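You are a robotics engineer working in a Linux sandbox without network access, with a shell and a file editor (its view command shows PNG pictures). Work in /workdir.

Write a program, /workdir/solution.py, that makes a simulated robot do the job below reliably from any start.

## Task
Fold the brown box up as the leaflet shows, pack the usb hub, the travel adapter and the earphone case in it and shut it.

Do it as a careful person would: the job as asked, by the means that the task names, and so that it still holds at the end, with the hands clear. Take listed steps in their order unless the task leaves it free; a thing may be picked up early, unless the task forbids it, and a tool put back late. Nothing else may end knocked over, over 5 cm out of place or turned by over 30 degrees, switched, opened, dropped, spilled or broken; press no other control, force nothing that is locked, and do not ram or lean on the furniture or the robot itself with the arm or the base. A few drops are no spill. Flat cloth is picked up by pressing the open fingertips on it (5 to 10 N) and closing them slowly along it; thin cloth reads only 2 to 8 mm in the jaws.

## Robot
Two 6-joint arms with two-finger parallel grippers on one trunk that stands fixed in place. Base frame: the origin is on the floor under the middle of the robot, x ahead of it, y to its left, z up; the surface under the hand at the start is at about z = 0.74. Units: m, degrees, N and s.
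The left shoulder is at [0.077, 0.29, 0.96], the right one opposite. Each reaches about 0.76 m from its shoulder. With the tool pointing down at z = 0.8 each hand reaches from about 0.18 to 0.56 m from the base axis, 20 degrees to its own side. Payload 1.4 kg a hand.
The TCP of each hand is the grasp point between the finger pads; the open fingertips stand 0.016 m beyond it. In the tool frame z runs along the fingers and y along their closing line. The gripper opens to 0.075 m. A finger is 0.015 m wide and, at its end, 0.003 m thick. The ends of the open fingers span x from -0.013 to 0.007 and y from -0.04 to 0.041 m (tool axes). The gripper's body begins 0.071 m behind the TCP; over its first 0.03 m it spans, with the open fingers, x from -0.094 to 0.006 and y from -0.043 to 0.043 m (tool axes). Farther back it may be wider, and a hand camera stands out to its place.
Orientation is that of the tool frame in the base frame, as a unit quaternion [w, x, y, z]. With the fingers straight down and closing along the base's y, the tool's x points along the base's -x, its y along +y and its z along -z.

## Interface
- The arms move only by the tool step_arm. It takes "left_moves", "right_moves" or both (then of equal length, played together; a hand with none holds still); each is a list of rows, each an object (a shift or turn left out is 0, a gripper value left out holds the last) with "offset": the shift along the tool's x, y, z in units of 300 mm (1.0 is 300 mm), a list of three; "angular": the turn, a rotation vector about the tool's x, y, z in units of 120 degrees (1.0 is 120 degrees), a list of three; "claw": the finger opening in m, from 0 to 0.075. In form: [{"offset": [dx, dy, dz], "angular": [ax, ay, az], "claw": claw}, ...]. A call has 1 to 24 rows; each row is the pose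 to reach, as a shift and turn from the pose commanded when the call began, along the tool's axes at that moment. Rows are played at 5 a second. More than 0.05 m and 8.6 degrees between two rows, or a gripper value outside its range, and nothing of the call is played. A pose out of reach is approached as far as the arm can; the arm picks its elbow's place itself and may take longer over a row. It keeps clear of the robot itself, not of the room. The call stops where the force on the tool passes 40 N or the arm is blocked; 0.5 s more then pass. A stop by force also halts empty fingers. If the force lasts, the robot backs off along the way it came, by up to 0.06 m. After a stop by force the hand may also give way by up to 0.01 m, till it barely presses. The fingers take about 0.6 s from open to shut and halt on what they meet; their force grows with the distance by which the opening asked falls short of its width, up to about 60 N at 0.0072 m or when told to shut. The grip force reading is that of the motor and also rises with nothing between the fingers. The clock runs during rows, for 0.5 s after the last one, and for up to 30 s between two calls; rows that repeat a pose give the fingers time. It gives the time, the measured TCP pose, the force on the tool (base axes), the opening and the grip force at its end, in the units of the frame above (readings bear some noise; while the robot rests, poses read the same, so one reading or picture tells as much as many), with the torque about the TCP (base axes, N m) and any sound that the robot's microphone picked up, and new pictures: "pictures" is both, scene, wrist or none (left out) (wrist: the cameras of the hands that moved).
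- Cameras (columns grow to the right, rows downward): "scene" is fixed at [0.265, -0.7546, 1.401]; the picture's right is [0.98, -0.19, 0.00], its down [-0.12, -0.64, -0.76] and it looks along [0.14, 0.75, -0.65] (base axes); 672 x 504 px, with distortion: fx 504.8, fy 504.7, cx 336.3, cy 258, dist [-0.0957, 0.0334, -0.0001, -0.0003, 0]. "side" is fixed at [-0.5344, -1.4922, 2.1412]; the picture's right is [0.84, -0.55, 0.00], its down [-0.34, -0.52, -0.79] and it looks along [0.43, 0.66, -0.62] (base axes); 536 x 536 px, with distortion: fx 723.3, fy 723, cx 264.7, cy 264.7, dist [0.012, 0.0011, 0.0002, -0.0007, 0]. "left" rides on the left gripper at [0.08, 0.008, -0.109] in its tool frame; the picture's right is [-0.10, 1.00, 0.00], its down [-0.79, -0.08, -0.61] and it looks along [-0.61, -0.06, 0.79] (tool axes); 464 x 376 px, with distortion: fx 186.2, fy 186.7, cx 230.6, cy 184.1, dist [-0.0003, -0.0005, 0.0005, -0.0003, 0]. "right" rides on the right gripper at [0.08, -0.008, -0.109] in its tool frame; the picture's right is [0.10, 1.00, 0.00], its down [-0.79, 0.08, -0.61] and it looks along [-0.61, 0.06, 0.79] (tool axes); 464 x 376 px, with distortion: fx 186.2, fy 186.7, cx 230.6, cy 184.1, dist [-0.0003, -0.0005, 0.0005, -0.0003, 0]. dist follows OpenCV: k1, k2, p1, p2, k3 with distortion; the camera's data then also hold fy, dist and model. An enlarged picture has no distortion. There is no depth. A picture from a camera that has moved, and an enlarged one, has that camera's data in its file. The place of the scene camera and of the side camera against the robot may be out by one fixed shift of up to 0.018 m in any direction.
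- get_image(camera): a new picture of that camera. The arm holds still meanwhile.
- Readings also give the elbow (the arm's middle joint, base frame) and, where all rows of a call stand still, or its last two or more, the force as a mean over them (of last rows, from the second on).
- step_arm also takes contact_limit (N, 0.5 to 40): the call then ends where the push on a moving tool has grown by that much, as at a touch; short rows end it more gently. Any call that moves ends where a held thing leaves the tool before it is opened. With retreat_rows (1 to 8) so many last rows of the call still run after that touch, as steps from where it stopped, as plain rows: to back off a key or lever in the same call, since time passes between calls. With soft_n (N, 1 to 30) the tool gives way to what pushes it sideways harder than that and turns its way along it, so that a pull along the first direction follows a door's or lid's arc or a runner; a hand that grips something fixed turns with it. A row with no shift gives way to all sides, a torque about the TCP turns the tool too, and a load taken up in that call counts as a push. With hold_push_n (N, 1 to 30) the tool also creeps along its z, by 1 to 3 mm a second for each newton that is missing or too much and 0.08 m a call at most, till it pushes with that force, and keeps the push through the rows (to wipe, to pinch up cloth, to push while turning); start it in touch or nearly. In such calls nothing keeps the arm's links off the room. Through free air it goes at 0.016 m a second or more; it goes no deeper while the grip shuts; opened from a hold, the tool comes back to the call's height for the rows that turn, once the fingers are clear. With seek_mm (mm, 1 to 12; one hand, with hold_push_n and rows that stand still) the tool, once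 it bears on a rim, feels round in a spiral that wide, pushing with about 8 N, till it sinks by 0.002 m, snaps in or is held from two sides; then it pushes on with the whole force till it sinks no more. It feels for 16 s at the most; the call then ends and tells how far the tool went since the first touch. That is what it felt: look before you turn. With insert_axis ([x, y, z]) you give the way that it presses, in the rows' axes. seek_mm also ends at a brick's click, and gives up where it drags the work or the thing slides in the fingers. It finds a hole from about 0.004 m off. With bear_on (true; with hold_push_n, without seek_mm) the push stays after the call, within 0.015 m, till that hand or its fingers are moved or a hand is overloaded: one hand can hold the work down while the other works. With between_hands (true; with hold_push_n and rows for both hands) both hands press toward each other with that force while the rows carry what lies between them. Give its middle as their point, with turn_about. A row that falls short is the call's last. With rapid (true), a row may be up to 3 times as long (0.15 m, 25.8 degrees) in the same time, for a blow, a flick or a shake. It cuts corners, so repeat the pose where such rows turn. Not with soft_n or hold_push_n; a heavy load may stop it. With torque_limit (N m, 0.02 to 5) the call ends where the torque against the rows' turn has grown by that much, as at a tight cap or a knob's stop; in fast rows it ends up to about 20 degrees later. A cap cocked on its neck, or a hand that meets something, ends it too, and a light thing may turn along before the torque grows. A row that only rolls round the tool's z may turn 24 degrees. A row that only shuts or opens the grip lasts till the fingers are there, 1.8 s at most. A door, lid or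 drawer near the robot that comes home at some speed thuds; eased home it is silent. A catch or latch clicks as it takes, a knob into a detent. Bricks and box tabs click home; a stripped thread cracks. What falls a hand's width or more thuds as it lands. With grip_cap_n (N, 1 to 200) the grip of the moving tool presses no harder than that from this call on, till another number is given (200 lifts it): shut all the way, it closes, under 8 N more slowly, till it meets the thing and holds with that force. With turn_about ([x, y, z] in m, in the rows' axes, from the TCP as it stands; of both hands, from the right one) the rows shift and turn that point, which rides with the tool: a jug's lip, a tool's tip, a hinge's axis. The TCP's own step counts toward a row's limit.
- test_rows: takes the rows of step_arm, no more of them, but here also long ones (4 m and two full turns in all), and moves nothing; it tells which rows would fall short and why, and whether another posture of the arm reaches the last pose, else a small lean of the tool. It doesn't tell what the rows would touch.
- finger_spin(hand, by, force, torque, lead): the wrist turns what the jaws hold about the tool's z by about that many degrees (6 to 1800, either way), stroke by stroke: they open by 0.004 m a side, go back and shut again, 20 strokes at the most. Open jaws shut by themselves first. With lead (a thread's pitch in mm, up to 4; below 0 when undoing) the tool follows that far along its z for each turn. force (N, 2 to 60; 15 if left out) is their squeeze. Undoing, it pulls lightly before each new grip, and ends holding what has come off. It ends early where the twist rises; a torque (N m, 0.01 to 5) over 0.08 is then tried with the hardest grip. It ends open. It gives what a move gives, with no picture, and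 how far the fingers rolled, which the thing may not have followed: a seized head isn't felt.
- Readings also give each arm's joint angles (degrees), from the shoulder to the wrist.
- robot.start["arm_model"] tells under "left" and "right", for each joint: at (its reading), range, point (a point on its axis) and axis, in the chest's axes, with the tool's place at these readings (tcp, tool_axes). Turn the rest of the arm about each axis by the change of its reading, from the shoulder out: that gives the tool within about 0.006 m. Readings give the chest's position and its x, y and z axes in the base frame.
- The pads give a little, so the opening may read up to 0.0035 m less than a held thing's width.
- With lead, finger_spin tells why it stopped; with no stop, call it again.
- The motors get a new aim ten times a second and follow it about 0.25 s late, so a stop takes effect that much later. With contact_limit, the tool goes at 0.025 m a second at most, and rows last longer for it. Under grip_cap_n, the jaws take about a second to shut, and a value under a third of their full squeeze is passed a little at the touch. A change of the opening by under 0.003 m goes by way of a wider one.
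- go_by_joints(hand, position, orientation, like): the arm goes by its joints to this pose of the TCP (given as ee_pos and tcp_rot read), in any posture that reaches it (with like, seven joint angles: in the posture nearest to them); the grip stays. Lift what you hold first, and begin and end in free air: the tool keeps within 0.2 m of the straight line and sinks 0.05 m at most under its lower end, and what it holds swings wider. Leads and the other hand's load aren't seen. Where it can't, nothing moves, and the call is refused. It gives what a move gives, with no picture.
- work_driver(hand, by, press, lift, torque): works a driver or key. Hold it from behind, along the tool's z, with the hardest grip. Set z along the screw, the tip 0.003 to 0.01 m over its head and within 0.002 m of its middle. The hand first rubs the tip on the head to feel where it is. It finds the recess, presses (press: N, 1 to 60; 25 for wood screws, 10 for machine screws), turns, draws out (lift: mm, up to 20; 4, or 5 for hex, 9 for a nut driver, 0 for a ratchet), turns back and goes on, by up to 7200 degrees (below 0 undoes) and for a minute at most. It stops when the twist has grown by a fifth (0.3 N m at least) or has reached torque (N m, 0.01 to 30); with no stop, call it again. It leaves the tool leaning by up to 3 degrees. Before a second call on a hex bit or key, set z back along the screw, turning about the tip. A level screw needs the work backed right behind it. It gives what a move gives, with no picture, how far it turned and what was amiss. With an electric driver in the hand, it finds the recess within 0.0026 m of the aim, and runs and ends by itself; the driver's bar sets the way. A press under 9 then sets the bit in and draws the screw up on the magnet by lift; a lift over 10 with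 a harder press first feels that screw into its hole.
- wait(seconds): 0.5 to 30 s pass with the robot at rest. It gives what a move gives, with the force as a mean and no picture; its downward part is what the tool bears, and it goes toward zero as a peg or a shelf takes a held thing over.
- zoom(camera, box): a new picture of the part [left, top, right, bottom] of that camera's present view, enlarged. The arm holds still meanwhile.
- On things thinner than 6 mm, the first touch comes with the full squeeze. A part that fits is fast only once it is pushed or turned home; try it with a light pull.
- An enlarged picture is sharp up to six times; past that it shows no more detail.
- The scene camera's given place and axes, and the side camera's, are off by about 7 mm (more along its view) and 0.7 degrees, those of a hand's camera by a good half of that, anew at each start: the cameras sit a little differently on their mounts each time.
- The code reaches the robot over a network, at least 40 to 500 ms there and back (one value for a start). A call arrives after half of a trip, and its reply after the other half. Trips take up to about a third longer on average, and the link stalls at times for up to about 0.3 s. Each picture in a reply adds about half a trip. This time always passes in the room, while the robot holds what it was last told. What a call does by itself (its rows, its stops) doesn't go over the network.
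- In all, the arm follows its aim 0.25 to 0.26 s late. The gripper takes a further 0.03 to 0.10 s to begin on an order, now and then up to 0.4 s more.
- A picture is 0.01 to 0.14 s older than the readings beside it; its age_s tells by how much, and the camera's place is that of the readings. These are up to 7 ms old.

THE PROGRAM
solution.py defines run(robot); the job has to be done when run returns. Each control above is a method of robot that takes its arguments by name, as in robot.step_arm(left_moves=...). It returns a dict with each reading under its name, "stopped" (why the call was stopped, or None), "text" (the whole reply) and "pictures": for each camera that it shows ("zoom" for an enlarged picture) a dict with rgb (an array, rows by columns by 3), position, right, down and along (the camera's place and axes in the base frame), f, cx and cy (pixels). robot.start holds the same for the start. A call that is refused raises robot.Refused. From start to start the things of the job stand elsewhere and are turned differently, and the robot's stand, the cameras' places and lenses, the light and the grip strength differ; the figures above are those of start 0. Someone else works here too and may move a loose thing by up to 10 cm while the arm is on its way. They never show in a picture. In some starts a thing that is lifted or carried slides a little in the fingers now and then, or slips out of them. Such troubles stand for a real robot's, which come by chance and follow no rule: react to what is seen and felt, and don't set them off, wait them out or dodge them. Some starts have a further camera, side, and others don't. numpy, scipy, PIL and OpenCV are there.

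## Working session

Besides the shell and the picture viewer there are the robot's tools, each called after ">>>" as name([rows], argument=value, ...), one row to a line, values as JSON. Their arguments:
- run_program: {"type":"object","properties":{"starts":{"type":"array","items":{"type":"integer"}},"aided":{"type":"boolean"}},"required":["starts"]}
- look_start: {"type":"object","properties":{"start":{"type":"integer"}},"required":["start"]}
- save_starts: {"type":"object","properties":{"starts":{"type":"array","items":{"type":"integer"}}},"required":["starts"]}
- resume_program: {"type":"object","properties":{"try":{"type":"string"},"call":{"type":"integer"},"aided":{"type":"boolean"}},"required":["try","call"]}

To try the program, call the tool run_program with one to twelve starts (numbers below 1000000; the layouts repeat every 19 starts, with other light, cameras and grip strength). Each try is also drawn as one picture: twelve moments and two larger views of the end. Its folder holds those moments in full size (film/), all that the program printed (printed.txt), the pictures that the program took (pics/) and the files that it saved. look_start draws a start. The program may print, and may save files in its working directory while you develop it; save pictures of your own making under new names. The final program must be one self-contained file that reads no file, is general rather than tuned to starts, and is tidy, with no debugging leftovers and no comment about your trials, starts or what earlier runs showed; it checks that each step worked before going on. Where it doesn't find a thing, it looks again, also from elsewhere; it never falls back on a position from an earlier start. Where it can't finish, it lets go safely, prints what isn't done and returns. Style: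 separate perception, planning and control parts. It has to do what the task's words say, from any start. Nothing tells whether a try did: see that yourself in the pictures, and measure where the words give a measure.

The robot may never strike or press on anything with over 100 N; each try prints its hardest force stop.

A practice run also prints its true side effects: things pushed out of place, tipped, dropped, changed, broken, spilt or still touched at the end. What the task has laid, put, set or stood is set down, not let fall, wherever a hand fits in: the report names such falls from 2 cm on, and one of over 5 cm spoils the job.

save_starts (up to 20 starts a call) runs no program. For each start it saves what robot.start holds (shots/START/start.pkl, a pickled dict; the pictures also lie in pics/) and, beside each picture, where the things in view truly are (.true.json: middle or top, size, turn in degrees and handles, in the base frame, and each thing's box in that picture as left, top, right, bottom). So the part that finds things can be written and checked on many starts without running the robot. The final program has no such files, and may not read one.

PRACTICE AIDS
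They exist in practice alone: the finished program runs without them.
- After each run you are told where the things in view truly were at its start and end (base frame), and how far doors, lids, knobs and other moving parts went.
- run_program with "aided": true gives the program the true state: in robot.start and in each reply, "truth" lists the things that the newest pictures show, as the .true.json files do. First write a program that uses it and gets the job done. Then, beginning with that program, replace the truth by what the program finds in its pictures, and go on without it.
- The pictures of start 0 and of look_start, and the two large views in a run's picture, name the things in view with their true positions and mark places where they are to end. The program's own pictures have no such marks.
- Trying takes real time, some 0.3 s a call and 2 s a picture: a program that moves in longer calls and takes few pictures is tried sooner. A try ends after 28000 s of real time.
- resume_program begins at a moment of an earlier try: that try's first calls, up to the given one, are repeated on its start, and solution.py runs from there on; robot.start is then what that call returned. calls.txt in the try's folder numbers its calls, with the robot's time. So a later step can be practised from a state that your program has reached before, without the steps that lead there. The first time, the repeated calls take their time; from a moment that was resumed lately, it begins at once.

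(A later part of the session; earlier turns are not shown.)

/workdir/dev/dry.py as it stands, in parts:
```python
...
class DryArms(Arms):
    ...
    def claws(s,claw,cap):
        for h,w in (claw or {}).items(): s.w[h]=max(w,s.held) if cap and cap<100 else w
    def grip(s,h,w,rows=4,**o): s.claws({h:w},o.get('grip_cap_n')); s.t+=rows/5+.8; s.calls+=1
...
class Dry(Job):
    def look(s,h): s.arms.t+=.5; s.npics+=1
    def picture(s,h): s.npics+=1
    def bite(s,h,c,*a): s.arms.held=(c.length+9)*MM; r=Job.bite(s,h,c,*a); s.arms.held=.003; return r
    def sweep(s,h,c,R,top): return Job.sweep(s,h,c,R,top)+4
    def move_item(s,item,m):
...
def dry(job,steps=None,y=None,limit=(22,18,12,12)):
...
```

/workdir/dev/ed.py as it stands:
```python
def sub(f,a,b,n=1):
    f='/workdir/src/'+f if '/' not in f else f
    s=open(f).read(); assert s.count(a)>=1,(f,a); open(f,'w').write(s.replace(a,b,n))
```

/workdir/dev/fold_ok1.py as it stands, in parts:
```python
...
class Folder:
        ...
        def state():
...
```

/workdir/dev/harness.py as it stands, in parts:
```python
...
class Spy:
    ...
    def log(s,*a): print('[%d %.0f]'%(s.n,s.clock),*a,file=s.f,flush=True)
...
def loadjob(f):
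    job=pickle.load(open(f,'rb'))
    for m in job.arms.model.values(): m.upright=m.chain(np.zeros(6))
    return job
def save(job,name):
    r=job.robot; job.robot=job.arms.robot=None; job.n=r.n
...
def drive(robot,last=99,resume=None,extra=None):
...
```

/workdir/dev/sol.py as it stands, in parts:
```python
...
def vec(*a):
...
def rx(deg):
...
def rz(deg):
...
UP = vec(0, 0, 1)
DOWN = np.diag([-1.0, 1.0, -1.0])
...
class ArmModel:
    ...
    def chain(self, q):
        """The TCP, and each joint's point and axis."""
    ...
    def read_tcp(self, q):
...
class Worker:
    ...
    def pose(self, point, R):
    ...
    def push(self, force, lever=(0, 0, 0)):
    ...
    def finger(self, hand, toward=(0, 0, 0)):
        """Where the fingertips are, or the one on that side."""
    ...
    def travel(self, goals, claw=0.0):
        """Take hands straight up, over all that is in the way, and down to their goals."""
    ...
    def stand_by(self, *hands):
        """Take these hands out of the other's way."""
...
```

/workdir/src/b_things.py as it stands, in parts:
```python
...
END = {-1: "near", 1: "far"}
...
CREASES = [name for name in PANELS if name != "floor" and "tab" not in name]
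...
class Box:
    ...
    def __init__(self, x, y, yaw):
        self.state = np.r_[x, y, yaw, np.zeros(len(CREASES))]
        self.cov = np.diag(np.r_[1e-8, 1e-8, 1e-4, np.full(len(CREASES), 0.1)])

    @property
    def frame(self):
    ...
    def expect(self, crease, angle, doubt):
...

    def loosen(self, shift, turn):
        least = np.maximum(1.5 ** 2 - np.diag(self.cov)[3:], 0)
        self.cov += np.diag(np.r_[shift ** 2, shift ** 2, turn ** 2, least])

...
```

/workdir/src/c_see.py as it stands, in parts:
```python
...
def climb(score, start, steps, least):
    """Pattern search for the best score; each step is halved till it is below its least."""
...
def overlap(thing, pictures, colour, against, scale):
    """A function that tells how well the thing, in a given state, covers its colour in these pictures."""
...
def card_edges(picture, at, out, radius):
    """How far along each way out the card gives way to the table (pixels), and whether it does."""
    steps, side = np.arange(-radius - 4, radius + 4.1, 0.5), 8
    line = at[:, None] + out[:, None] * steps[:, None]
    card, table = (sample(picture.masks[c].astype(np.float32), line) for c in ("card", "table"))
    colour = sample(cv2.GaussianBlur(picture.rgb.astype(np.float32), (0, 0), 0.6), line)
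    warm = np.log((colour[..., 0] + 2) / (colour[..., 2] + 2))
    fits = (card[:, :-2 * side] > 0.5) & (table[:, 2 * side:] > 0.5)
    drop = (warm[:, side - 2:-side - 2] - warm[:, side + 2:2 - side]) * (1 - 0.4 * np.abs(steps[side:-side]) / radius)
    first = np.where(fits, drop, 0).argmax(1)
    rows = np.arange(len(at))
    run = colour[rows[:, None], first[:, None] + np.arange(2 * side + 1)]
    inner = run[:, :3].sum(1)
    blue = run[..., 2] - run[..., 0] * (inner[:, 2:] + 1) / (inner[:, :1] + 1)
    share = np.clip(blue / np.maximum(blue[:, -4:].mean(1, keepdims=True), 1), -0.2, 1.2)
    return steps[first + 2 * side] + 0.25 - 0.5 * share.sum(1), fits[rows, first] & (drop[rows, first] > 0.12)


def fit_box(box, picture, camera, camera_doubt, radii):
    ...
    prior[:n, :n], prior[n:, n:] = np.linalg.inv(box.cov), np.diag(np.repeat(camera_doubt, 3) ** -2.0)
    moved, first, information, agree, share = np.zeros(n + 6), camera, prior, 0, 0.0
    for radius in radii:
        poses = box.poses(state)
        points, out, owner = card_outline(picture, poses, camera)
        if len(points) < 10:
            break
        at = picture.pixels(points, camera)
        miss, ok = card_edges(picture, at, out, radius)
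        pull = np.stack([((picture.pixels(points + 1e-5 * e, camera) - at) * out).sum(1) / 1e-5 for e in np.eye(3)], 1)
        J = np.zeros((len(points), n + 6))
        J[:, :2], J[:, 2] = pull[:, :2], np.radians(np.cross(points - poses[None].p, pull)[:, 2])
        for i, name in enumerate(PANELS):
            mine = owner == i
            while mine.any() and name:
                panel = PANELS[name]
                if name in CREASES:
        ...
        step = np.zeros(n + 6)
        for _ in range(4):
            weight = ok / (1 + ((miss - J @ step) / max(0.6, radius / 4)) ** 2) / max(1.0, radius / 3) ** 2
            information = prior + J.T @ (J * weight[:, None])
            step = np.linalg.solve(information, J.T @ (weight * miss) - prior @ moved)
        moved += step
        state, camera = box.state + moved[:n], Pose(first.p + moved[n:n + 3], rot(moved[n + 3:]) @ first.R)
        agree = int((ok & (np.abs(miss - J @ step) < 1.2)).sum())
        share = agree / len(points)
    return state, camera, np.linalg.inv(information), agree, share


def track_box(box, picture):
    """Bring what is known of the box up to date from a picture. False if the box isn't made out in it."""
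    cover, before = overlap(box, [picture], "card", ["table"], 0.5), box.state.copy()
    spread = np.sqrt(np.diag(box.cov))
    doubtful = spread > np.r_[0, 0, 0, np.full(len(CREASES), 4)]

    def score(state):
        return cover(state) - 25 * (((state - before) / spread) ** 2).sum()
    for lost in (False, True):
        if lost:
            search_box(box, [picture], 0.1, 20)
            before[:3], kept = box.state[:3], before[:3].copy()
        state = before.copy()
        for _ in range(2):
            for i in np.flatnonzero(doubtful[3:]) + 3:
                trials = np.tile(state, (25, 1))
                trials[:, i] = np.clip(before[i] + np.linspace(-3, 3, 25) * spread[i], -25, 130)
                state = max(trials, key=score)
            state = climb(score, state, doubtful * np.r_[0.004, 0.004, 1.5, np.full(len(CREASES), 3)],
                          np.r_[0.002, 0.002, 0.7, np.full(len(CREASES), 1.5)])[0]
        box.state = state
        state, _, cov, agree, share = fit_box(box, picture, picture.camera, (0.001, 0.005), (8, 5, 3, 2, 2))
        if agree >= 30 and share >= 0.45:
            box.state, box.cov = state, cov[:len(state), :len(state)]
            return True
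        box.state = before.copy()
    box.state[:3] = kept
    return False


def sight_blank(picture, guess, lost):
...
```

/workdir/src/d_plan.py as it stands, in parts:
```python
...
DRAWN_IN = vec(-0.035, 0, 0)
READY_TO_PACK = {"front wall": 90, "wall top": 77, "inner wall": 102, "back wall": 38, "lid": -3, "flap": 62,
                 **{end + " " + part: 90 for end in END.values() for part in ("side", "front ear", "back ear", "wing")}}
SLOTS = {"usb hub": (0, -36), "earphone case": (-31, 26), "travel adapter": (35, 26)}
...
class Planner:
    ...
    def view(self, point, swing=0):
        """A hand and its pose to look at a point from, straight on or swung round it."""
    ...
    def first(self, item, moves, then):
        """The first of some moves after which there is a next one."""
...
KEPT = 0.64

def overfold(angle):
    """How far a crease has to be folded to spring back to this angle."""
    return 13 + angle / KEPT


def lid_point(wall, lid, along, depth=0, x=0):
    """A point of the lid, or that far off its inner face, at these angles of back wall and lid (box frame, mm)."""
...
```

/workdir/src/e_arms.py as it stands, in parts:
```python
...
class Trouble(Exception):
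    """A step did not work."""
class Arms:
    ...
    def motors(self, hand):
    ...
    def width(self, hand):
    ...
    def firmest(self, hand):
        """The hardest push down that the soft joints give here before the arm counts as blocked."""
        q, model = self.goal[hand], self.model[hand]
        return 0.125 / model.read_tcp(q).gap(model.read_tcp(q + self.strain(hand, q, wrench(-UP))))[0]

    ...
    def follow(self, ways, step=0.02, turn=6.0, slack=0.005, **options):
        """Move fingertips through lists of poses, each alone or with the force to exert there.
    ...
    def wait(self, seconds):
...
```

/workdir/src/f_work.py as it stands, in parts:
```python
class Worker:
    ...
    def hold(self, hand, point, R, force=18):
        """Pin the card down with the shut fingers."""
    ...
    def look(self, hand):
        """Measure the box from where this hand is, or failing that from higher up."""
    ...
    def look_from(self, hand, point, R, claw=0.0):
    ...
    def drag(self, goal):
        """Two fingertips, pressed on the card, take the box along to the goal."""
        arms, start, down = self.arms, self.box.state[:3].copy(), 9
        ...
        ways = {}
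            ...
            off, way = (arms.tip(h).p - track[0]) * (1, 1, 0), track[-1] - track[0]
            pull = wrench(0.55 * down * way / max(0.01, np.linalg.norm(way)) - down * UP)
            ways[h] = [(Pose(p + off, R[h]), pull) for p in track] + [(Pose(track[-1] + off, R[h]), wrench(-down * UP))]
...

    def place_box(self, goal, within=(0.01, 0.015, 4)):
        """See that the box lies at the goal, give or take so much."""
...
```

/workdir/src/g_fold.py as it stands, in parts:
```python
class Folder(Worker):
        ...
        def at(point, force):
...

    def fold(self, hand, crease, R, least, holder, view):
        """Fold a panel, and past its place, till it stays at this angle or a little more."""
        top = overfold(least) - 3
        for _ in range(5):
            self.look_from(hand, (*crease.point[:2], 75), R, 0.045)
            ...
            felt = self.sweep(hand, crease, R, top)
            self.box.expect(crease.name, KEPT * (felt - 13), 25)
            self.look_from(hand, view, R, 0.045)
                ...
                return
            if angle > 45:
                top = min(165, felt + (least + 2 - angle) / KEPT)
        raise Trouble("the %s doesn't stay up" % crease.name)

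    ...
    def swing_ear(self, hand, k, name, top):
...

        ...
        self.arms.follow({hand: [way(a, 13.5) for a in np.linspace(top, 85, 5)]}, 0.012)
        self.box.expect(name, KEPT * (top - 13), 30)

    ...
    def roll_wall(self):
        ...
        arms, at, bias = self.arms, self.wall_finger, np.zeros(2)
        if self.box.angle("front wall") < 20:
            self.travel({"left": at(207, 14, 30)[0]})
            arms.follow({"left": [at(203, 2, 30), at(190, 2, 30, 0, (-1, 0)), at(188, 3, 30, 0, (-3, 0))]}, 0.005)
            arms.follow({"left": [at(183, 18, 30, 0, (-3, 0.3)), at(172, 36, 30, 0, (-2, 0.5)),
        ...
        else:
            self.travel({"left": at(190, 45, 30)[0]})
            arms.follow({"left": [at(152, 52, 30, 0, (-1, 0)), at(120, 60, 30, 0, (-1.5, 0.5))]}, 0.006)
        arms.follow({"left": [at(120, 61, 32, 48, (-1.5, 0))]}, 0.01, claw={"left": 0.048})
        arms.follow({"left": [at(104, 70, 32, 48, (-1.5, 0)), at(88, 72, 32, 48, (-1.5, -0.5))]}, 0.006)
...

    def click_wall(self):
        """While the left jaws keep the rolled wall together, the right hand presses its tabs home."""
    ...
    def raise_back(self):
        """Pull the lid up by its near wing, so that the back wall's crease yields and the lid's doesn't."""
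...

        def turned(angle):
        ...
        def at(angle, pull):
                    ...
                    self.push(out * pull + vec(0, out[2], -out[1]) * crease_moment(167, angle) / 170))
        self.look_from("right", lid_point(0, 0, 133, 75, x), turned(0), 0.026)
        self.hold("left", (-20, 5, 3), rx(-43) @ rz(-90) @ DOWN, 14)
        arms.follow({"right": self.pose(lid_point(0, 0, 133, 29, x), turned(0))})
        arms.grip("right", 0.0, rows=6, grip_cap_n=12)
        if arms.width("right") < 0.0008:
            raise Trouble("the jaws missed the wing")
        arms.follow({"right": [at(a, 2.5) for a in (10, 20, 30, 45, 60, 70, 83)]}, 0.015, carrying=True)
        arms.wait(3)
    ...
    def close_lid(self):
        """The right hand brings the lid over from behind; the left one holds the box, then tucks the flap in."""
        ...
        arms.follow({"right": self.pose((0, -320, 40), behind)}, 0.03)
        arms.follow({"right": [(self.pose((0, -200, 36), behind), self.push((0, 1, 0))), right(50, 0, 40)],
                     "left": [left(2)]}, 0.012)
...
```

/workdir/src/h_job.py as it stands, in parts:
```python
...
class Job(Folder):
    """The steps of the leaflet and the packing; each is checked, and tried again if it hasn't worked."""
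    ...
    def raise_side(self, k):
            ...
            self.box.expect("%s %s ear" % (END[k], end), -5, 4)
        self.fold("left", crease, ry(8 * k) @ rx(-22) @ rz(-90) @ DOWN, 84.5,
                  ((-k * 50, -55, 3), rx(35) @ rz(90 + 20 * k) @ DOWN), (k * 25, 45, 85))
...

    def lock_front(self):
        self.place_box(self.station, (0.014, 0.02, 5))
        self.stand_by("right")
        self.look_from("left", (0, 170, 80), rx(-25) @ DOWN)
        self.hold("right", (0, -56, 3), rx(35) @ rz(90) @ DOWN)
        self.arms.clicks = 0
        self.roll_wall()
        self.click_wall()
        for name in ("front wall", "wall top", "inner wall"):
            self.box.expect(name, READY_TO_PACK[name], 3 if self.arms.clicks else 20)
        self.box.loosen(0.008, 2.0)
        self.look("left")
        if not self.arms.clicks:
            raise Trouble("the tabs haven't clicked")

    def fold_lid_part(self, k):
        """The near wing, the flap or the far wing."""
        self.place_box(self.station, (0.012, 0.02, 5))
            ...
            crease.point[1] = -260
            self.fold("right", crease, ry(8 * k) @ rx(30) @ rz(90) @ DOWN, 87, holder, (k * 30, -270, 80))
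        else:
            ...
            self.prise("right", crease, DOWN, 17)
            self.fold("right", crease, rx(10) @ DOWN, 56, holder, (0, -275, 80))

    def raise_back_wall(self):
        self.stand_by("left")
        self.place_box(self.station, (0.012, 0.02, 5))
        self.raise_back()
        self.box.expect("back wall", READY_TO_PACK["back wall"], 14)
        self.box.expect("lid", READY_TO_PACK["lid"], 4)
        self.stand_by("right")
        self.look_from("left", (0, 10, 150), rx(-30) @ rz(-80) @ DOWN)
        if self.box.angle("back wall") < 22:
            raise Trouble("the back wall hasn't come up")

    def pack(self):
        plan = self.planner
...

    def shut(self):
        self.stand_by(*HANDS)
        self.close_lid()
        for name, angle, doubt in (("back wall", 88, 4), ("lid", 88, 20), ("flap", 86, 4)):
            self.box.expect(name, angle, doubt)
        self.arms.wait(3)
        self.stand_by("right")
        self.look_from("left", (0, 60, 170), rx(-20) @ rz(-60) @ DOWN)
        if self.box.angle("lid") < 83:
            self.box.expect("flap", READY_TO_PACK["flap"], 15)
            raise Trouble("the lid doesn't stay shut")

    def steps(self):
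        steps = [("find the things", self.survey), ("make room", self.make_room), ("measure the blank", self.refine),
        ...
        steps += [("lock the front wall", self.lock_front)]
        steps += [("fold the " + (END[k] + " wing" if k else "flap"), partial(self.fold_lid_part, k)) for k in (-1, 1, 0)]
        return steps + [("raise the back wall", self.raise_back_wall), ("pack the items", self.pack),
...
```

```bash
cd /workdir; ls runs/090_start0/*.pkl; cat > dev/exp.py <<'E'
from harness import *
def run(robot):
    job=drive(robot,last=0,resume='/workdir/runs/089_start0/at_399.pkl'); a=job.arms
    job.stand_by('right')
    take=a.take; 
    def gap(h):
        M=a.model[h]; c=M.read_tcp(a.command[h]); m=M.read_tcp(a.motors(h)); return 'gap %.0f %.1f'%(c.gap(m)[0]*1000,c.gap(m)[1]),np.degrees(a.command[h]-a.motors(h)),np.array(a.reply[h+'_wrist_force'])
    anchor=a.anchor
    def an(): print('  at stop',*gap('left'),a.reply['stopped'][:50]); anchor()
    a.anchor=an
    for R,p,fs in ((rx(-42)@DOWN,(0,-190,3),[(10,12,14,16,18,20,22),(13,),(15,),(17,),(17,),(20,)]),):
        for f in fs:
            job.travel({'left':job.pose(vec(*p)+9*UP,R)})
            try:
                for i,x in enumerate(f):
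                    a.follow({'left':[job.pose(p,R)]*(i==0)+[(job.pose(vec(*p)-UP,R),job.push(-x*UP))]},0.005); print(x,*gap('left'),job.finger('left'))
            except Trouble as e: print(x,'trouble')
E
```

```text
runs/090_start0/at_483.pkl
runs/090_start0/at_551.pkl
runs/090_start0/end.pkl
```

>>> resume_program(try="089_start0", call=399, aided=true)

```text
start 0: the program ran to its end; ended at 869 s after 32 calls; force stops 0; side effects: kit box lid is still touched; picture: runs/091_start0/film.png
truly, at the start (base frame, m): brown box middle [0.357, -0.037, 0.741], turned 174.0 degrees; usb hub middle [0.577, 0.141, 0.749], turned -31.0 degrees; brown box inside top [0.357, -0.039, 0.743], turned 174.0 degrees; travel adapter middle [0.551, -0.027, 0.754], turned 99.0 degrees; earphone case middle [0.551, -0.166, 0.752], turned 84.0 degrees; brown box right front ear middle [0.262, 0.085, 0.741], turned to -0.0 degrees (shut 90.0, open 0.0); brown box back wall middle [0.346, -0.149, 0.741], turned to -0.0 degrees (shut 90.0, open 0.0); brown box inner wall middle [0.374, 0.131, 0.741], turned to -0.0 degrees (shut 90.0, open 0.0); brown box wall top middle [0.371, 0.103, 0.741], turned to -0.0 degrees (shut 90.0, open 0.0); brown box right back ear middle [0.239, -0.138, 0.741], turned to 0.0 degrees (shut 90.0, open 0.0); brown box front wall middle [0.368, 0.074, 0.741], turned to -0.0 degrees (shut 90.0, open 0.0); brown box lid middle [0.335, -0.256, 0.741], turned to 0.0 degrees (shut 90.0, open 0.0); brown box right lid wing middle [0.238, -0.249, 0.741], turned to 0.0 degrees (shut 90.0, open 0.0); brown box right side middle [0.25, -0.027, 0.741], turned to -0.0 degrees (shut 90.0, open 0.0); brown box left back ear middle [0.452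, -0.159, 0.741], turned to 0.0 degrees (shut 90.0, open 0.0); brown box left lid wing middle [0.431, -0.269, 0.741], turned to 0.0 degrees (shut 90.0, open 0.0)
truly, at the end (base frame, m): brown box middle [0.402, 0.023, 0.741], turned 179.0 degrees; usb hub middle [0.5, 0.304, 0.749], turned 0.0 degrees; brown box inside top [0.402, 0.021, 0.743], turned 179.0 degrees; travel adapter middle [0.369, 0.304, 0.754], turned -178.0 degrees; earphone case middle [0.28, 0.323, 0.752], turned 80.0 degrees; brown box lid middle [0.398, -0.196, 0.741], turned to 0.1 degrees (shut 90.0, open 0.0); brown box back wall middle [0.4, -0.089, 0.741], turned to -0.1 degrees (shut 90.0, open 0.0); brown box left lid wing middle [0.494, -0.201, 0.742], turned to 0.1 degrees (shut 90.0, open 0.0); brown box left back ear middle [0.453, -0.061, 0.767], turned to 90.1 degrees (shut 90.0, open 0.0); brown box right lid wing middle [0.301, -0.198, 0.742], turned to 0.1 degrees (shut 90.0, open 0.0); brown box right back ear middle [0.347, -0.058, 0.768], turned to 92.3 degrees (shut 90.0, open 0.0); brown box lid flap middle [0.396, -0.299, 0.742], turned to 0.1 degrees (shut 90.0, open 0.0); brown box left side middle [0.483, 0.022, 0.767], turned to 89.0 degrees (shut 90.0, open 0.0); brown box right side middle [0.32, 0.024, 0.767], turned to 88.9 degrees (shut 90.0, open 0.0); brown box inner wall middle [0.403, 0.103, 0.769], turned to 99.6 degrees (shut 90.0, open 0.0); brown box wall top middle [0.403, 0.107, 0.793], turned to 79.5 degrees (shut 90.0, open 0.0)
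truly, parts that move: brown box right front ear turns from 90 (shut) to 0 (open) degrees: -0 at the start, -0 to 89.6 on the way, 89.6 at the end; brown box back wall turns from 90 (shut) to 0 (open) degrees: -0 at the start, -0.1 to -0 on the way, -0.1 at the end; brown box inner wall turns from 90 (shut) to 0 (open) degrees: -0 at the start, -0 to 99.6 on the way, 99.6 at the end; brown box wall top turns from 90 (shut) to 0 (open) degrees: -0 at the start, -0 to 79.5 on the way, 79.5 at the end; brown box right back ear turns from 90 (shut) to 0 (open) degrees: 0 at the start, 0 to 92.4 on the way, 92.3 at the end; brown box front wall turns from 90 (shut) to 0 (open) degrees: -0 at the start, -0 to 89.5 on the way, 89.5 at the end; brown box lid turns from 90 (shut) to 0 (open) degrees: 0 at the start, 0 to 0.1 on the way, 0.1 at the end; brown box right lid wing turns from 90 (shut) to 0 (open) degrees: 0 at the start, 0 to 0.1 on the way, 0.1 at the end
ok 399
10 gap 86 12.0 [ 0.4  5.4  2.4  3.6  4.8 -0.9] [ 0.2  1.8 12.2] [  -2.7 -188.7    1.1]
12 gap 100 14.3 [ 0.4  6.1  3.   4.5  6.  -1.2] [ 0.3  2.1 14.3] [  -2.7 -188.6    0.4]
14 gap 114 16.5 [ 0.4  6.9  3.1  5.7  7.1 -1.7] [ 0.2  1.1 16.5] [  -3.3 -188.2   -0.5]
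16 gap 128 18.6 [ 0.4  7.5  3.8  6.1  8.3 -1.9] [ 0.5  2.6 18.2] [  -3.8 -187.6   -1.2]
  at stop gap 149 22.1 [ 0.5  8.8  4.2  7.7 10.2 -2.4] [0.  1.8 3.6] stopped in row 3 (left hand): the arm was blocked;
18 trouble
13 gap 108 15.6 [ 0.1  6.3  3.4  5.1  6.4 -1.4] [ 1.5  1.7 14.2] [  -0.4 -188.2   -0.1]
15 gap 121 17.8 [ 0.3  7.1  3.5  5.9  8.1 -1.6] [ 0.3  1.4 17.7] [  -4.5 -188.2   -1.1]
17 gap 122 17.5 [-0.4  7.5  2.7  5.9  8.9 -3.3] [-2.5  2.  18.2] [  -0.9 -187.6   -1.1]
  at stop gap 143 21.2 [ 0.5  8.2  4.2  7.4  9.6 -2.2] [0.7 0.8 3.3] stopped in row 10 (left hand): the arm was blocked
17 trouble
20 gap 141 21.3 [ 0.2  8.4  3.5  7.3 11.  -2.4] [-1.6  2.7 21.9] [  -1.5 -187.1   -2.3]
```

```bash
cd /workdir; python - <<'E'
import sys; sys.path.insert(0,'dev')
from ed import sub
sub('e_arms.py','return 0.125 /','return 0.103 /')
sub('f_work.py','0.55 * down','0.45 * down')
# cases
sub('b_things.py','''np.full(len(CREASES), 0.1)])
''','''np.full(len(CREASES), 0.1)])
        self.cases = ()
''')
sub('b_things.py','''    def loosen(''','''    def either(self, *cases):
        """Some creases stand in one of these ways (angles and doubt); till a picture tells, in the first."""
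        self.cases = cases[1:] and cases
        angles, doubt = cases[0]
        for crease, angle in angles.items():
            self.expect(crease, angle, doubt)

    def loosen(''')
sub('c_see.py','''    fits = (card[:, :-2 * side] > 0.5)''','''    seen = (card + table > 0.5)[:, [len(steps) // 2 - side, len(steps) // 2 + side]].all(1)
    fits = (card[:, :-2 * side] > 0.5)''')
sub('c_see.py','''drop[rows, first] > 0.12)''','''drop[rows, first] > 0.12), seen''')
sub('c_see.py','''and whether it does."""''','''whether it does, and whether that is in view."""''')
sub('c_see.py','miss, ok = card_edges','miss, ok, seen = card_edges')
sub('c_see.py','share = agree / len(points)','share = agree / max((ok | seen).sum(), len(points) / 2)')
sub('c_see.py','''    cover, before = overlap(box, [picture], "card", ["table"], 0.5), box.state.copy()
    spread =''','''    cover, cases, still = overlap(box, [picture], "card", ["table"], 0.5), box.cases, np.zeros(len(CREASES))

    def match(case):
        box.either(case)
        return climb(cover, box.state, np.r_[0.006, 0.006, 2, still], np.r_[0.003, 0.003, 1, still + 1])[1]
    if cases:
        box.either(max(cases, key=match))
    before = box.state.copy()
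    spread =''')
sub('c_see.py','''            state = climb(score, state, doubtful * np.r_[0.004, 0.004, 1.5, np.full(len(CREASES), 3)],
                          np.r_[0.002, 0.002, 0.7, np.full(len(CREASES), 1.5)])[0]''','''            state = climb(score, state, doubtful * np.r_[0.004, 0.004, 1.5, still + 3], np.r_[0.002, 0.002, 0.7, still + 1.5])[0]''')
sub('c_see.py','np.r_[0, 0, 0, np.full(len(CREASES), 4)]','np.r_[0, 0, 0, still + 4]')
sub('c_see.py','''    box.state[:3] = kept
''','''    box.state[:3] = kept
    if cases:
        box.either(*cases)
''')
sub('c_see.py','agree >= 30 and share >= 0.45','agree >= 30 and share >= 0.5')
sub('d_plan.py','''READY_TO_PACK = {"front wall": 90, "wall top": 77, "inner wall": 102, "back wall": 38, "lid": -3, "flap": 62,
''','''FRONT_FLAT = {"front wall": 0, "wall top": 0, "inner wall": 15}, 6
FRONT_SPRUNG = {"front wall": 48, "wall top": 20, "inner wall": 62}, 10
FRONT_LOCKED = {"front wall": 90, "wall top": 78, "inner wall": 101}, 2
LID_RAISED = {"back wall": 38, "lid": -3}, 8
LID_SPRUNG = {"back wall": 52, "lid": 45, "flap": 62}, 10
LID_AJAR = {"back wall": 85, "lid": 72, "flap": 65}, 8
LID_SHUT = {"back wall": 88, "lid": 92, "flap": 86}, 5
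READY_TO_PACK = {**FRONT_LOCKED[0], **LID_RAISED[0], "flap": 62,
''')
sub('g_fold.py','''    def fold(self, hand, crease, R, least, holder, view):
        """Fold a panel, and past its place, till it stays at this angle or a little more."""
        top = overfold(least) - 3
''','''    def fold(self, hand, crease, R, least, top, holder, view):
        """Fold a panel past its place, at first to the angle top, till it stays at least at this angle."""
''')
sub('g_fold.py','''            if angle > 45:
                top = min(165, felt + (least + 2 - angle) / KEPT)
''','''            if angle < 15:
                break
            if angle > 40:
                top = min(165, felt + (least + 2 - angle) / KEPT)
''')
sub('g_fold.py','KEPT * (felt - 13), 25)','sprung(felt), 25)')
sub('g_fold.py','KEPT * (top - 13), 30)','sprung(top), 30)')
sub('d_plan.py','''def overfold(angle):
    """How far a crease has to be folded to spring back to this angle."""
    return 13 + angle / KEPT''','''def sprung(angle):
    """Where a crease springs back to from this angle."""
    return KEPT * (angle - 13)''')
sub('g_fold.py','''        arms.follow({"left": [at(120, 61, 32''','''        arms.follow({"left": [at(120, 61, 32''')
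sub('g_fold.py','''        if self.box.angle("front wall") < 20:
            self.travel({"left": at(207, 14, 30)[0]})
''','''        flat = self.box.angle("front wall") < 20
        self.travel({"left": (at(207, 14, 30) if flat else at(190, 45, 30))[0]})
        self.box.either(FRONT_SPRUNG, FRONT_FLAT, FRONT_LOCKED)
        if flat:
''')
sub('g_fold.py','''            self.travel({"left": at(190, 45, 30)[0]})
''','')
sub('g_fold.py','''        for name in ("front wall", "wall top", "inner wall"):
            self.box.expect(name, READY_TO_PACK[name], 3)
''','''        if not 0.005 < arms.width("left") < 0.014:
            raise Trouble("the front wall isn't rolled in")
''')
sub('g_fold.py','''        self.look_from("right", lid_point(0, 0, 133, 75, x), turned(0), 0.026)
        self.hold("left", (-20, 5, 3), rx(-43) @ rz(-90) @ DOWN, 14)
        arms.follow({"right": self.pose(lid_point(0, 0, 133, 29, x), turned(0))})
''','''        start = self.box.angle("back wall"), self.box.angle("lid")
        self.look_from("right", lid_point(*start, 133, 75, x), turned(start[0]), 0.026)
        self.hold("left", (-20, 5, 3), rx(-43) @ rz(-90) @ DOWN, 14)
        arms.follow({"right": self.pose(lid_point(*start, 133, 29, x), turned(start[0]))})
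''')
sub('g_fold.py','''        arms.follow({"right": [at(a, 2.5) for a in (10, 20, 30, 45, 60, 70, 83)]}''','''        self.box.either(LID_RAISED, ({"back wall": 8, "lid": 0}, 8))
        arms.follow({"right": [at(a, 2.5) for a in np.linspace(start[0] + 10, 83, 7)]}''')
sub('g_fold.py','''        arms.follow({"right": [(self.pose((0, -200, 36)''','''        self.box.either(LID_SPRUNG, LID_AJAR, LID_SHUT)
        arms.follow({"right": [(self.pose((0, -200, 36)''')
s=open('src/h_job.py').read()
a=s.index('    def lock_front'); b=s.index('    def fold_lid_part')
s=s[:a]+'''    def lock_front(self):
        self.stand_by("right")
        self.look_from("left", (0, 170, 95), rx(-25) @ DOWN)
        self.place_box(self.station, (0.014, 0.02, 5))
        self.hold("right", (0, -56, 3), rx(35) @ rz(90) @ DOWN)
        self.arms.clicks = 0
        self.roll_wall()
        self.click_wall()
        if not self.arms.clicks:
            raise Trouble("the tabs haven't clicked")
        self.box.either(FRONT_LOCKED, FRONT_SPRUNG)
        self.look("left")
        if self.box.angle("front wall") < 80:
            raise Trouble("the front wall doesn't hold")

'''+s[b:]
s=s.replace('''DOWN, 84.5,''','''DOWN, 84.5, 149,''').replace('DOWN, 87, holder','DOWN, 87, 149, holder').replace('DOWN, 56, holder','DOWN, 56, 107, holder')
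s=s.replace('for k in (-1, 1, 0)]','for k in (0, -1, 1)]').replace('The near wing, the flap or the far wing.','The near wing (-1), the flap (0) or the far wing (1).')
a=s.index('    def raise_back_wall'); b=s.index('    def pack')
s=s[:a]+'''    def raise_back_wall(self):
        for _ in range(3):
            self.stand_by("right")
            self.look_from("left", (0, 10, 150), rx(-30) @ rz(-80) @ DOWN)
            if self.box.angle("back wall") > 25:
                return
            self.stand_by("left")
            self.place_box(self.station, (0.012, 0.02, 5))
            self.raise_back()
        raise Trouble("the back wall doesn't come up")

'''+s[b:]
a=s.index('    def shut'); b=s.index('    def steps')
s=s[:a]+'''    def shut(self):
        for _ in range(3):
            self.stand_by("right")
            self.look_from("left", (0, 60, 170), rx(-20) @ rz(-60) @ DOWN)
            if self.box.angle("back wall") + self.box.angle("lid") > 174:
                return
            self.close_lid()
            self.arms.wait(3)
        raise Trouble("the lid doesn't stay shut")

'''+s[b:]
open('src/h_job.py','w').write(s)
sub('dev/harness.py','''    for m in job.arms.model.values(): m.upright=m.chain(np.zeros(6))''','''    for m in job.arms.model.values(): m.upright=m.chain(np.zeros(6))
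    for b in (job.box,job.planner and job.planner.ready):
        if b and not hasattr(b,'cases'): b.cases=()''')
sub('dev/dry.py',"def look(s,h): s.arms.t+=.5; s.npics+=1","""def look(s,h):
        s.arms.t+=.5; s.npics+=1
        if s.box.cases: s.box.either(s.box.cases[-1 if s.box.cases[0] is LID_SPRUNG else 0])
    def roll_wall(s): s.arms.held=.008; Job.roll_wall(s); s.arms.held=.003""")
sub('dev/dry.py','cap and cap<100 else w','cap and (cap<100 or s.held==.008) else w')
E
python src/build.py; cd dev; timeout -s INT 200 python -u dry.py 0.05; cat > exp.py <<'E'
from harness import *
def run(robot): drive(robot)
E
cat > rep.py <<'E'
"""compact report of a batch: python rep.py 092 [-v]"""
import sys,glob,re
for d in sorted(glob.glob('/workdir/runs/%s_start*'%sys.argv[1]),key=lambda d:int(d.split('start')[1])):
    try: L=open(d+'/log.txt').read().split('\n')
    except OSError: print(d,'no log'); continue
    steps=[]; cur=None; notes=[]
    for l in L:
        m=re.match(r'\[(\d+) (\d+)\] +(.*)',l)
        if not m: continue
        n,t,s=m.groups(); w=s.split()
        if w[0]=='STEP': cur=[w[1],'']; steps.append(cur)
        elif w[0]=='bite': cur[1]+='B' if 'True' in s else 'x' if 'None)' in s else 'b'
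        elif w[0] in('sweep','drag','move','FIND'): cur[1]+={'sweep':'s','drag':'d','move':'m','FIND':'F'}[w[0]]
        elif w[0]=='LET': cur[1]+='!'; notes.append('%s@%s %s'%(cur[0],n,' '.join(re.findall(r'in (\w+)',s)[:4])+': '+s.split('Trouble:')[-1][-200:][:70]))
        elif w[0]=='MSG' and 'click' in s: cur[1]+='c'*s.count('click')
        elif w[0]=='MSG' and 'left the tool' not in s and 'passed its limit' not in s: notes.append('%s@%s %s'%(cur[0],n,s[4:80]))
        elif w[0]=='FAILED': notes.append('FAILED '+[x for x in L if x.strip()][-1][:100])
    print(d.split('/')[-1],'t',t,'n',n,'END' if any('] END' in l for l in L) else '...',' '.join(a+b for a,b in steps if b),'| last',steps[-1][0])
    for x in notes[:(99 if '-v' in sys.argv else 7)]: print('     ',x)
E
```

```text
   close lock the front wall lock_front/click_wall/travel:1282 [ 15  27 171 105]
   close lock the front wall lock_front/click_wall:1647 [ 15  44 171 103]
   close lock the front wall lock_front/click_wall:1652 [ 17  40 171 103]
   close lock the front wall lock_front/click_wall:1655 [ 14  40 171 103]
 y 0.050 t 1034 calls 361 pics 71 cpu 5 u:l h-33 l25 t0 r0->0.49,0.33 z20 | t:l h-82 l39 t0 r0->0.38,0.32 z25 | e:r h85 l10 t0 r0->box z22 | e:l h0 l18 t0 r0->0.59,0.25 z23 | u:l h-0 l0 t0 r0->box z73 | t:l h-0 l0 t0 r0->box z73 | e:l h0 l18 t0 r0->box z75
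```

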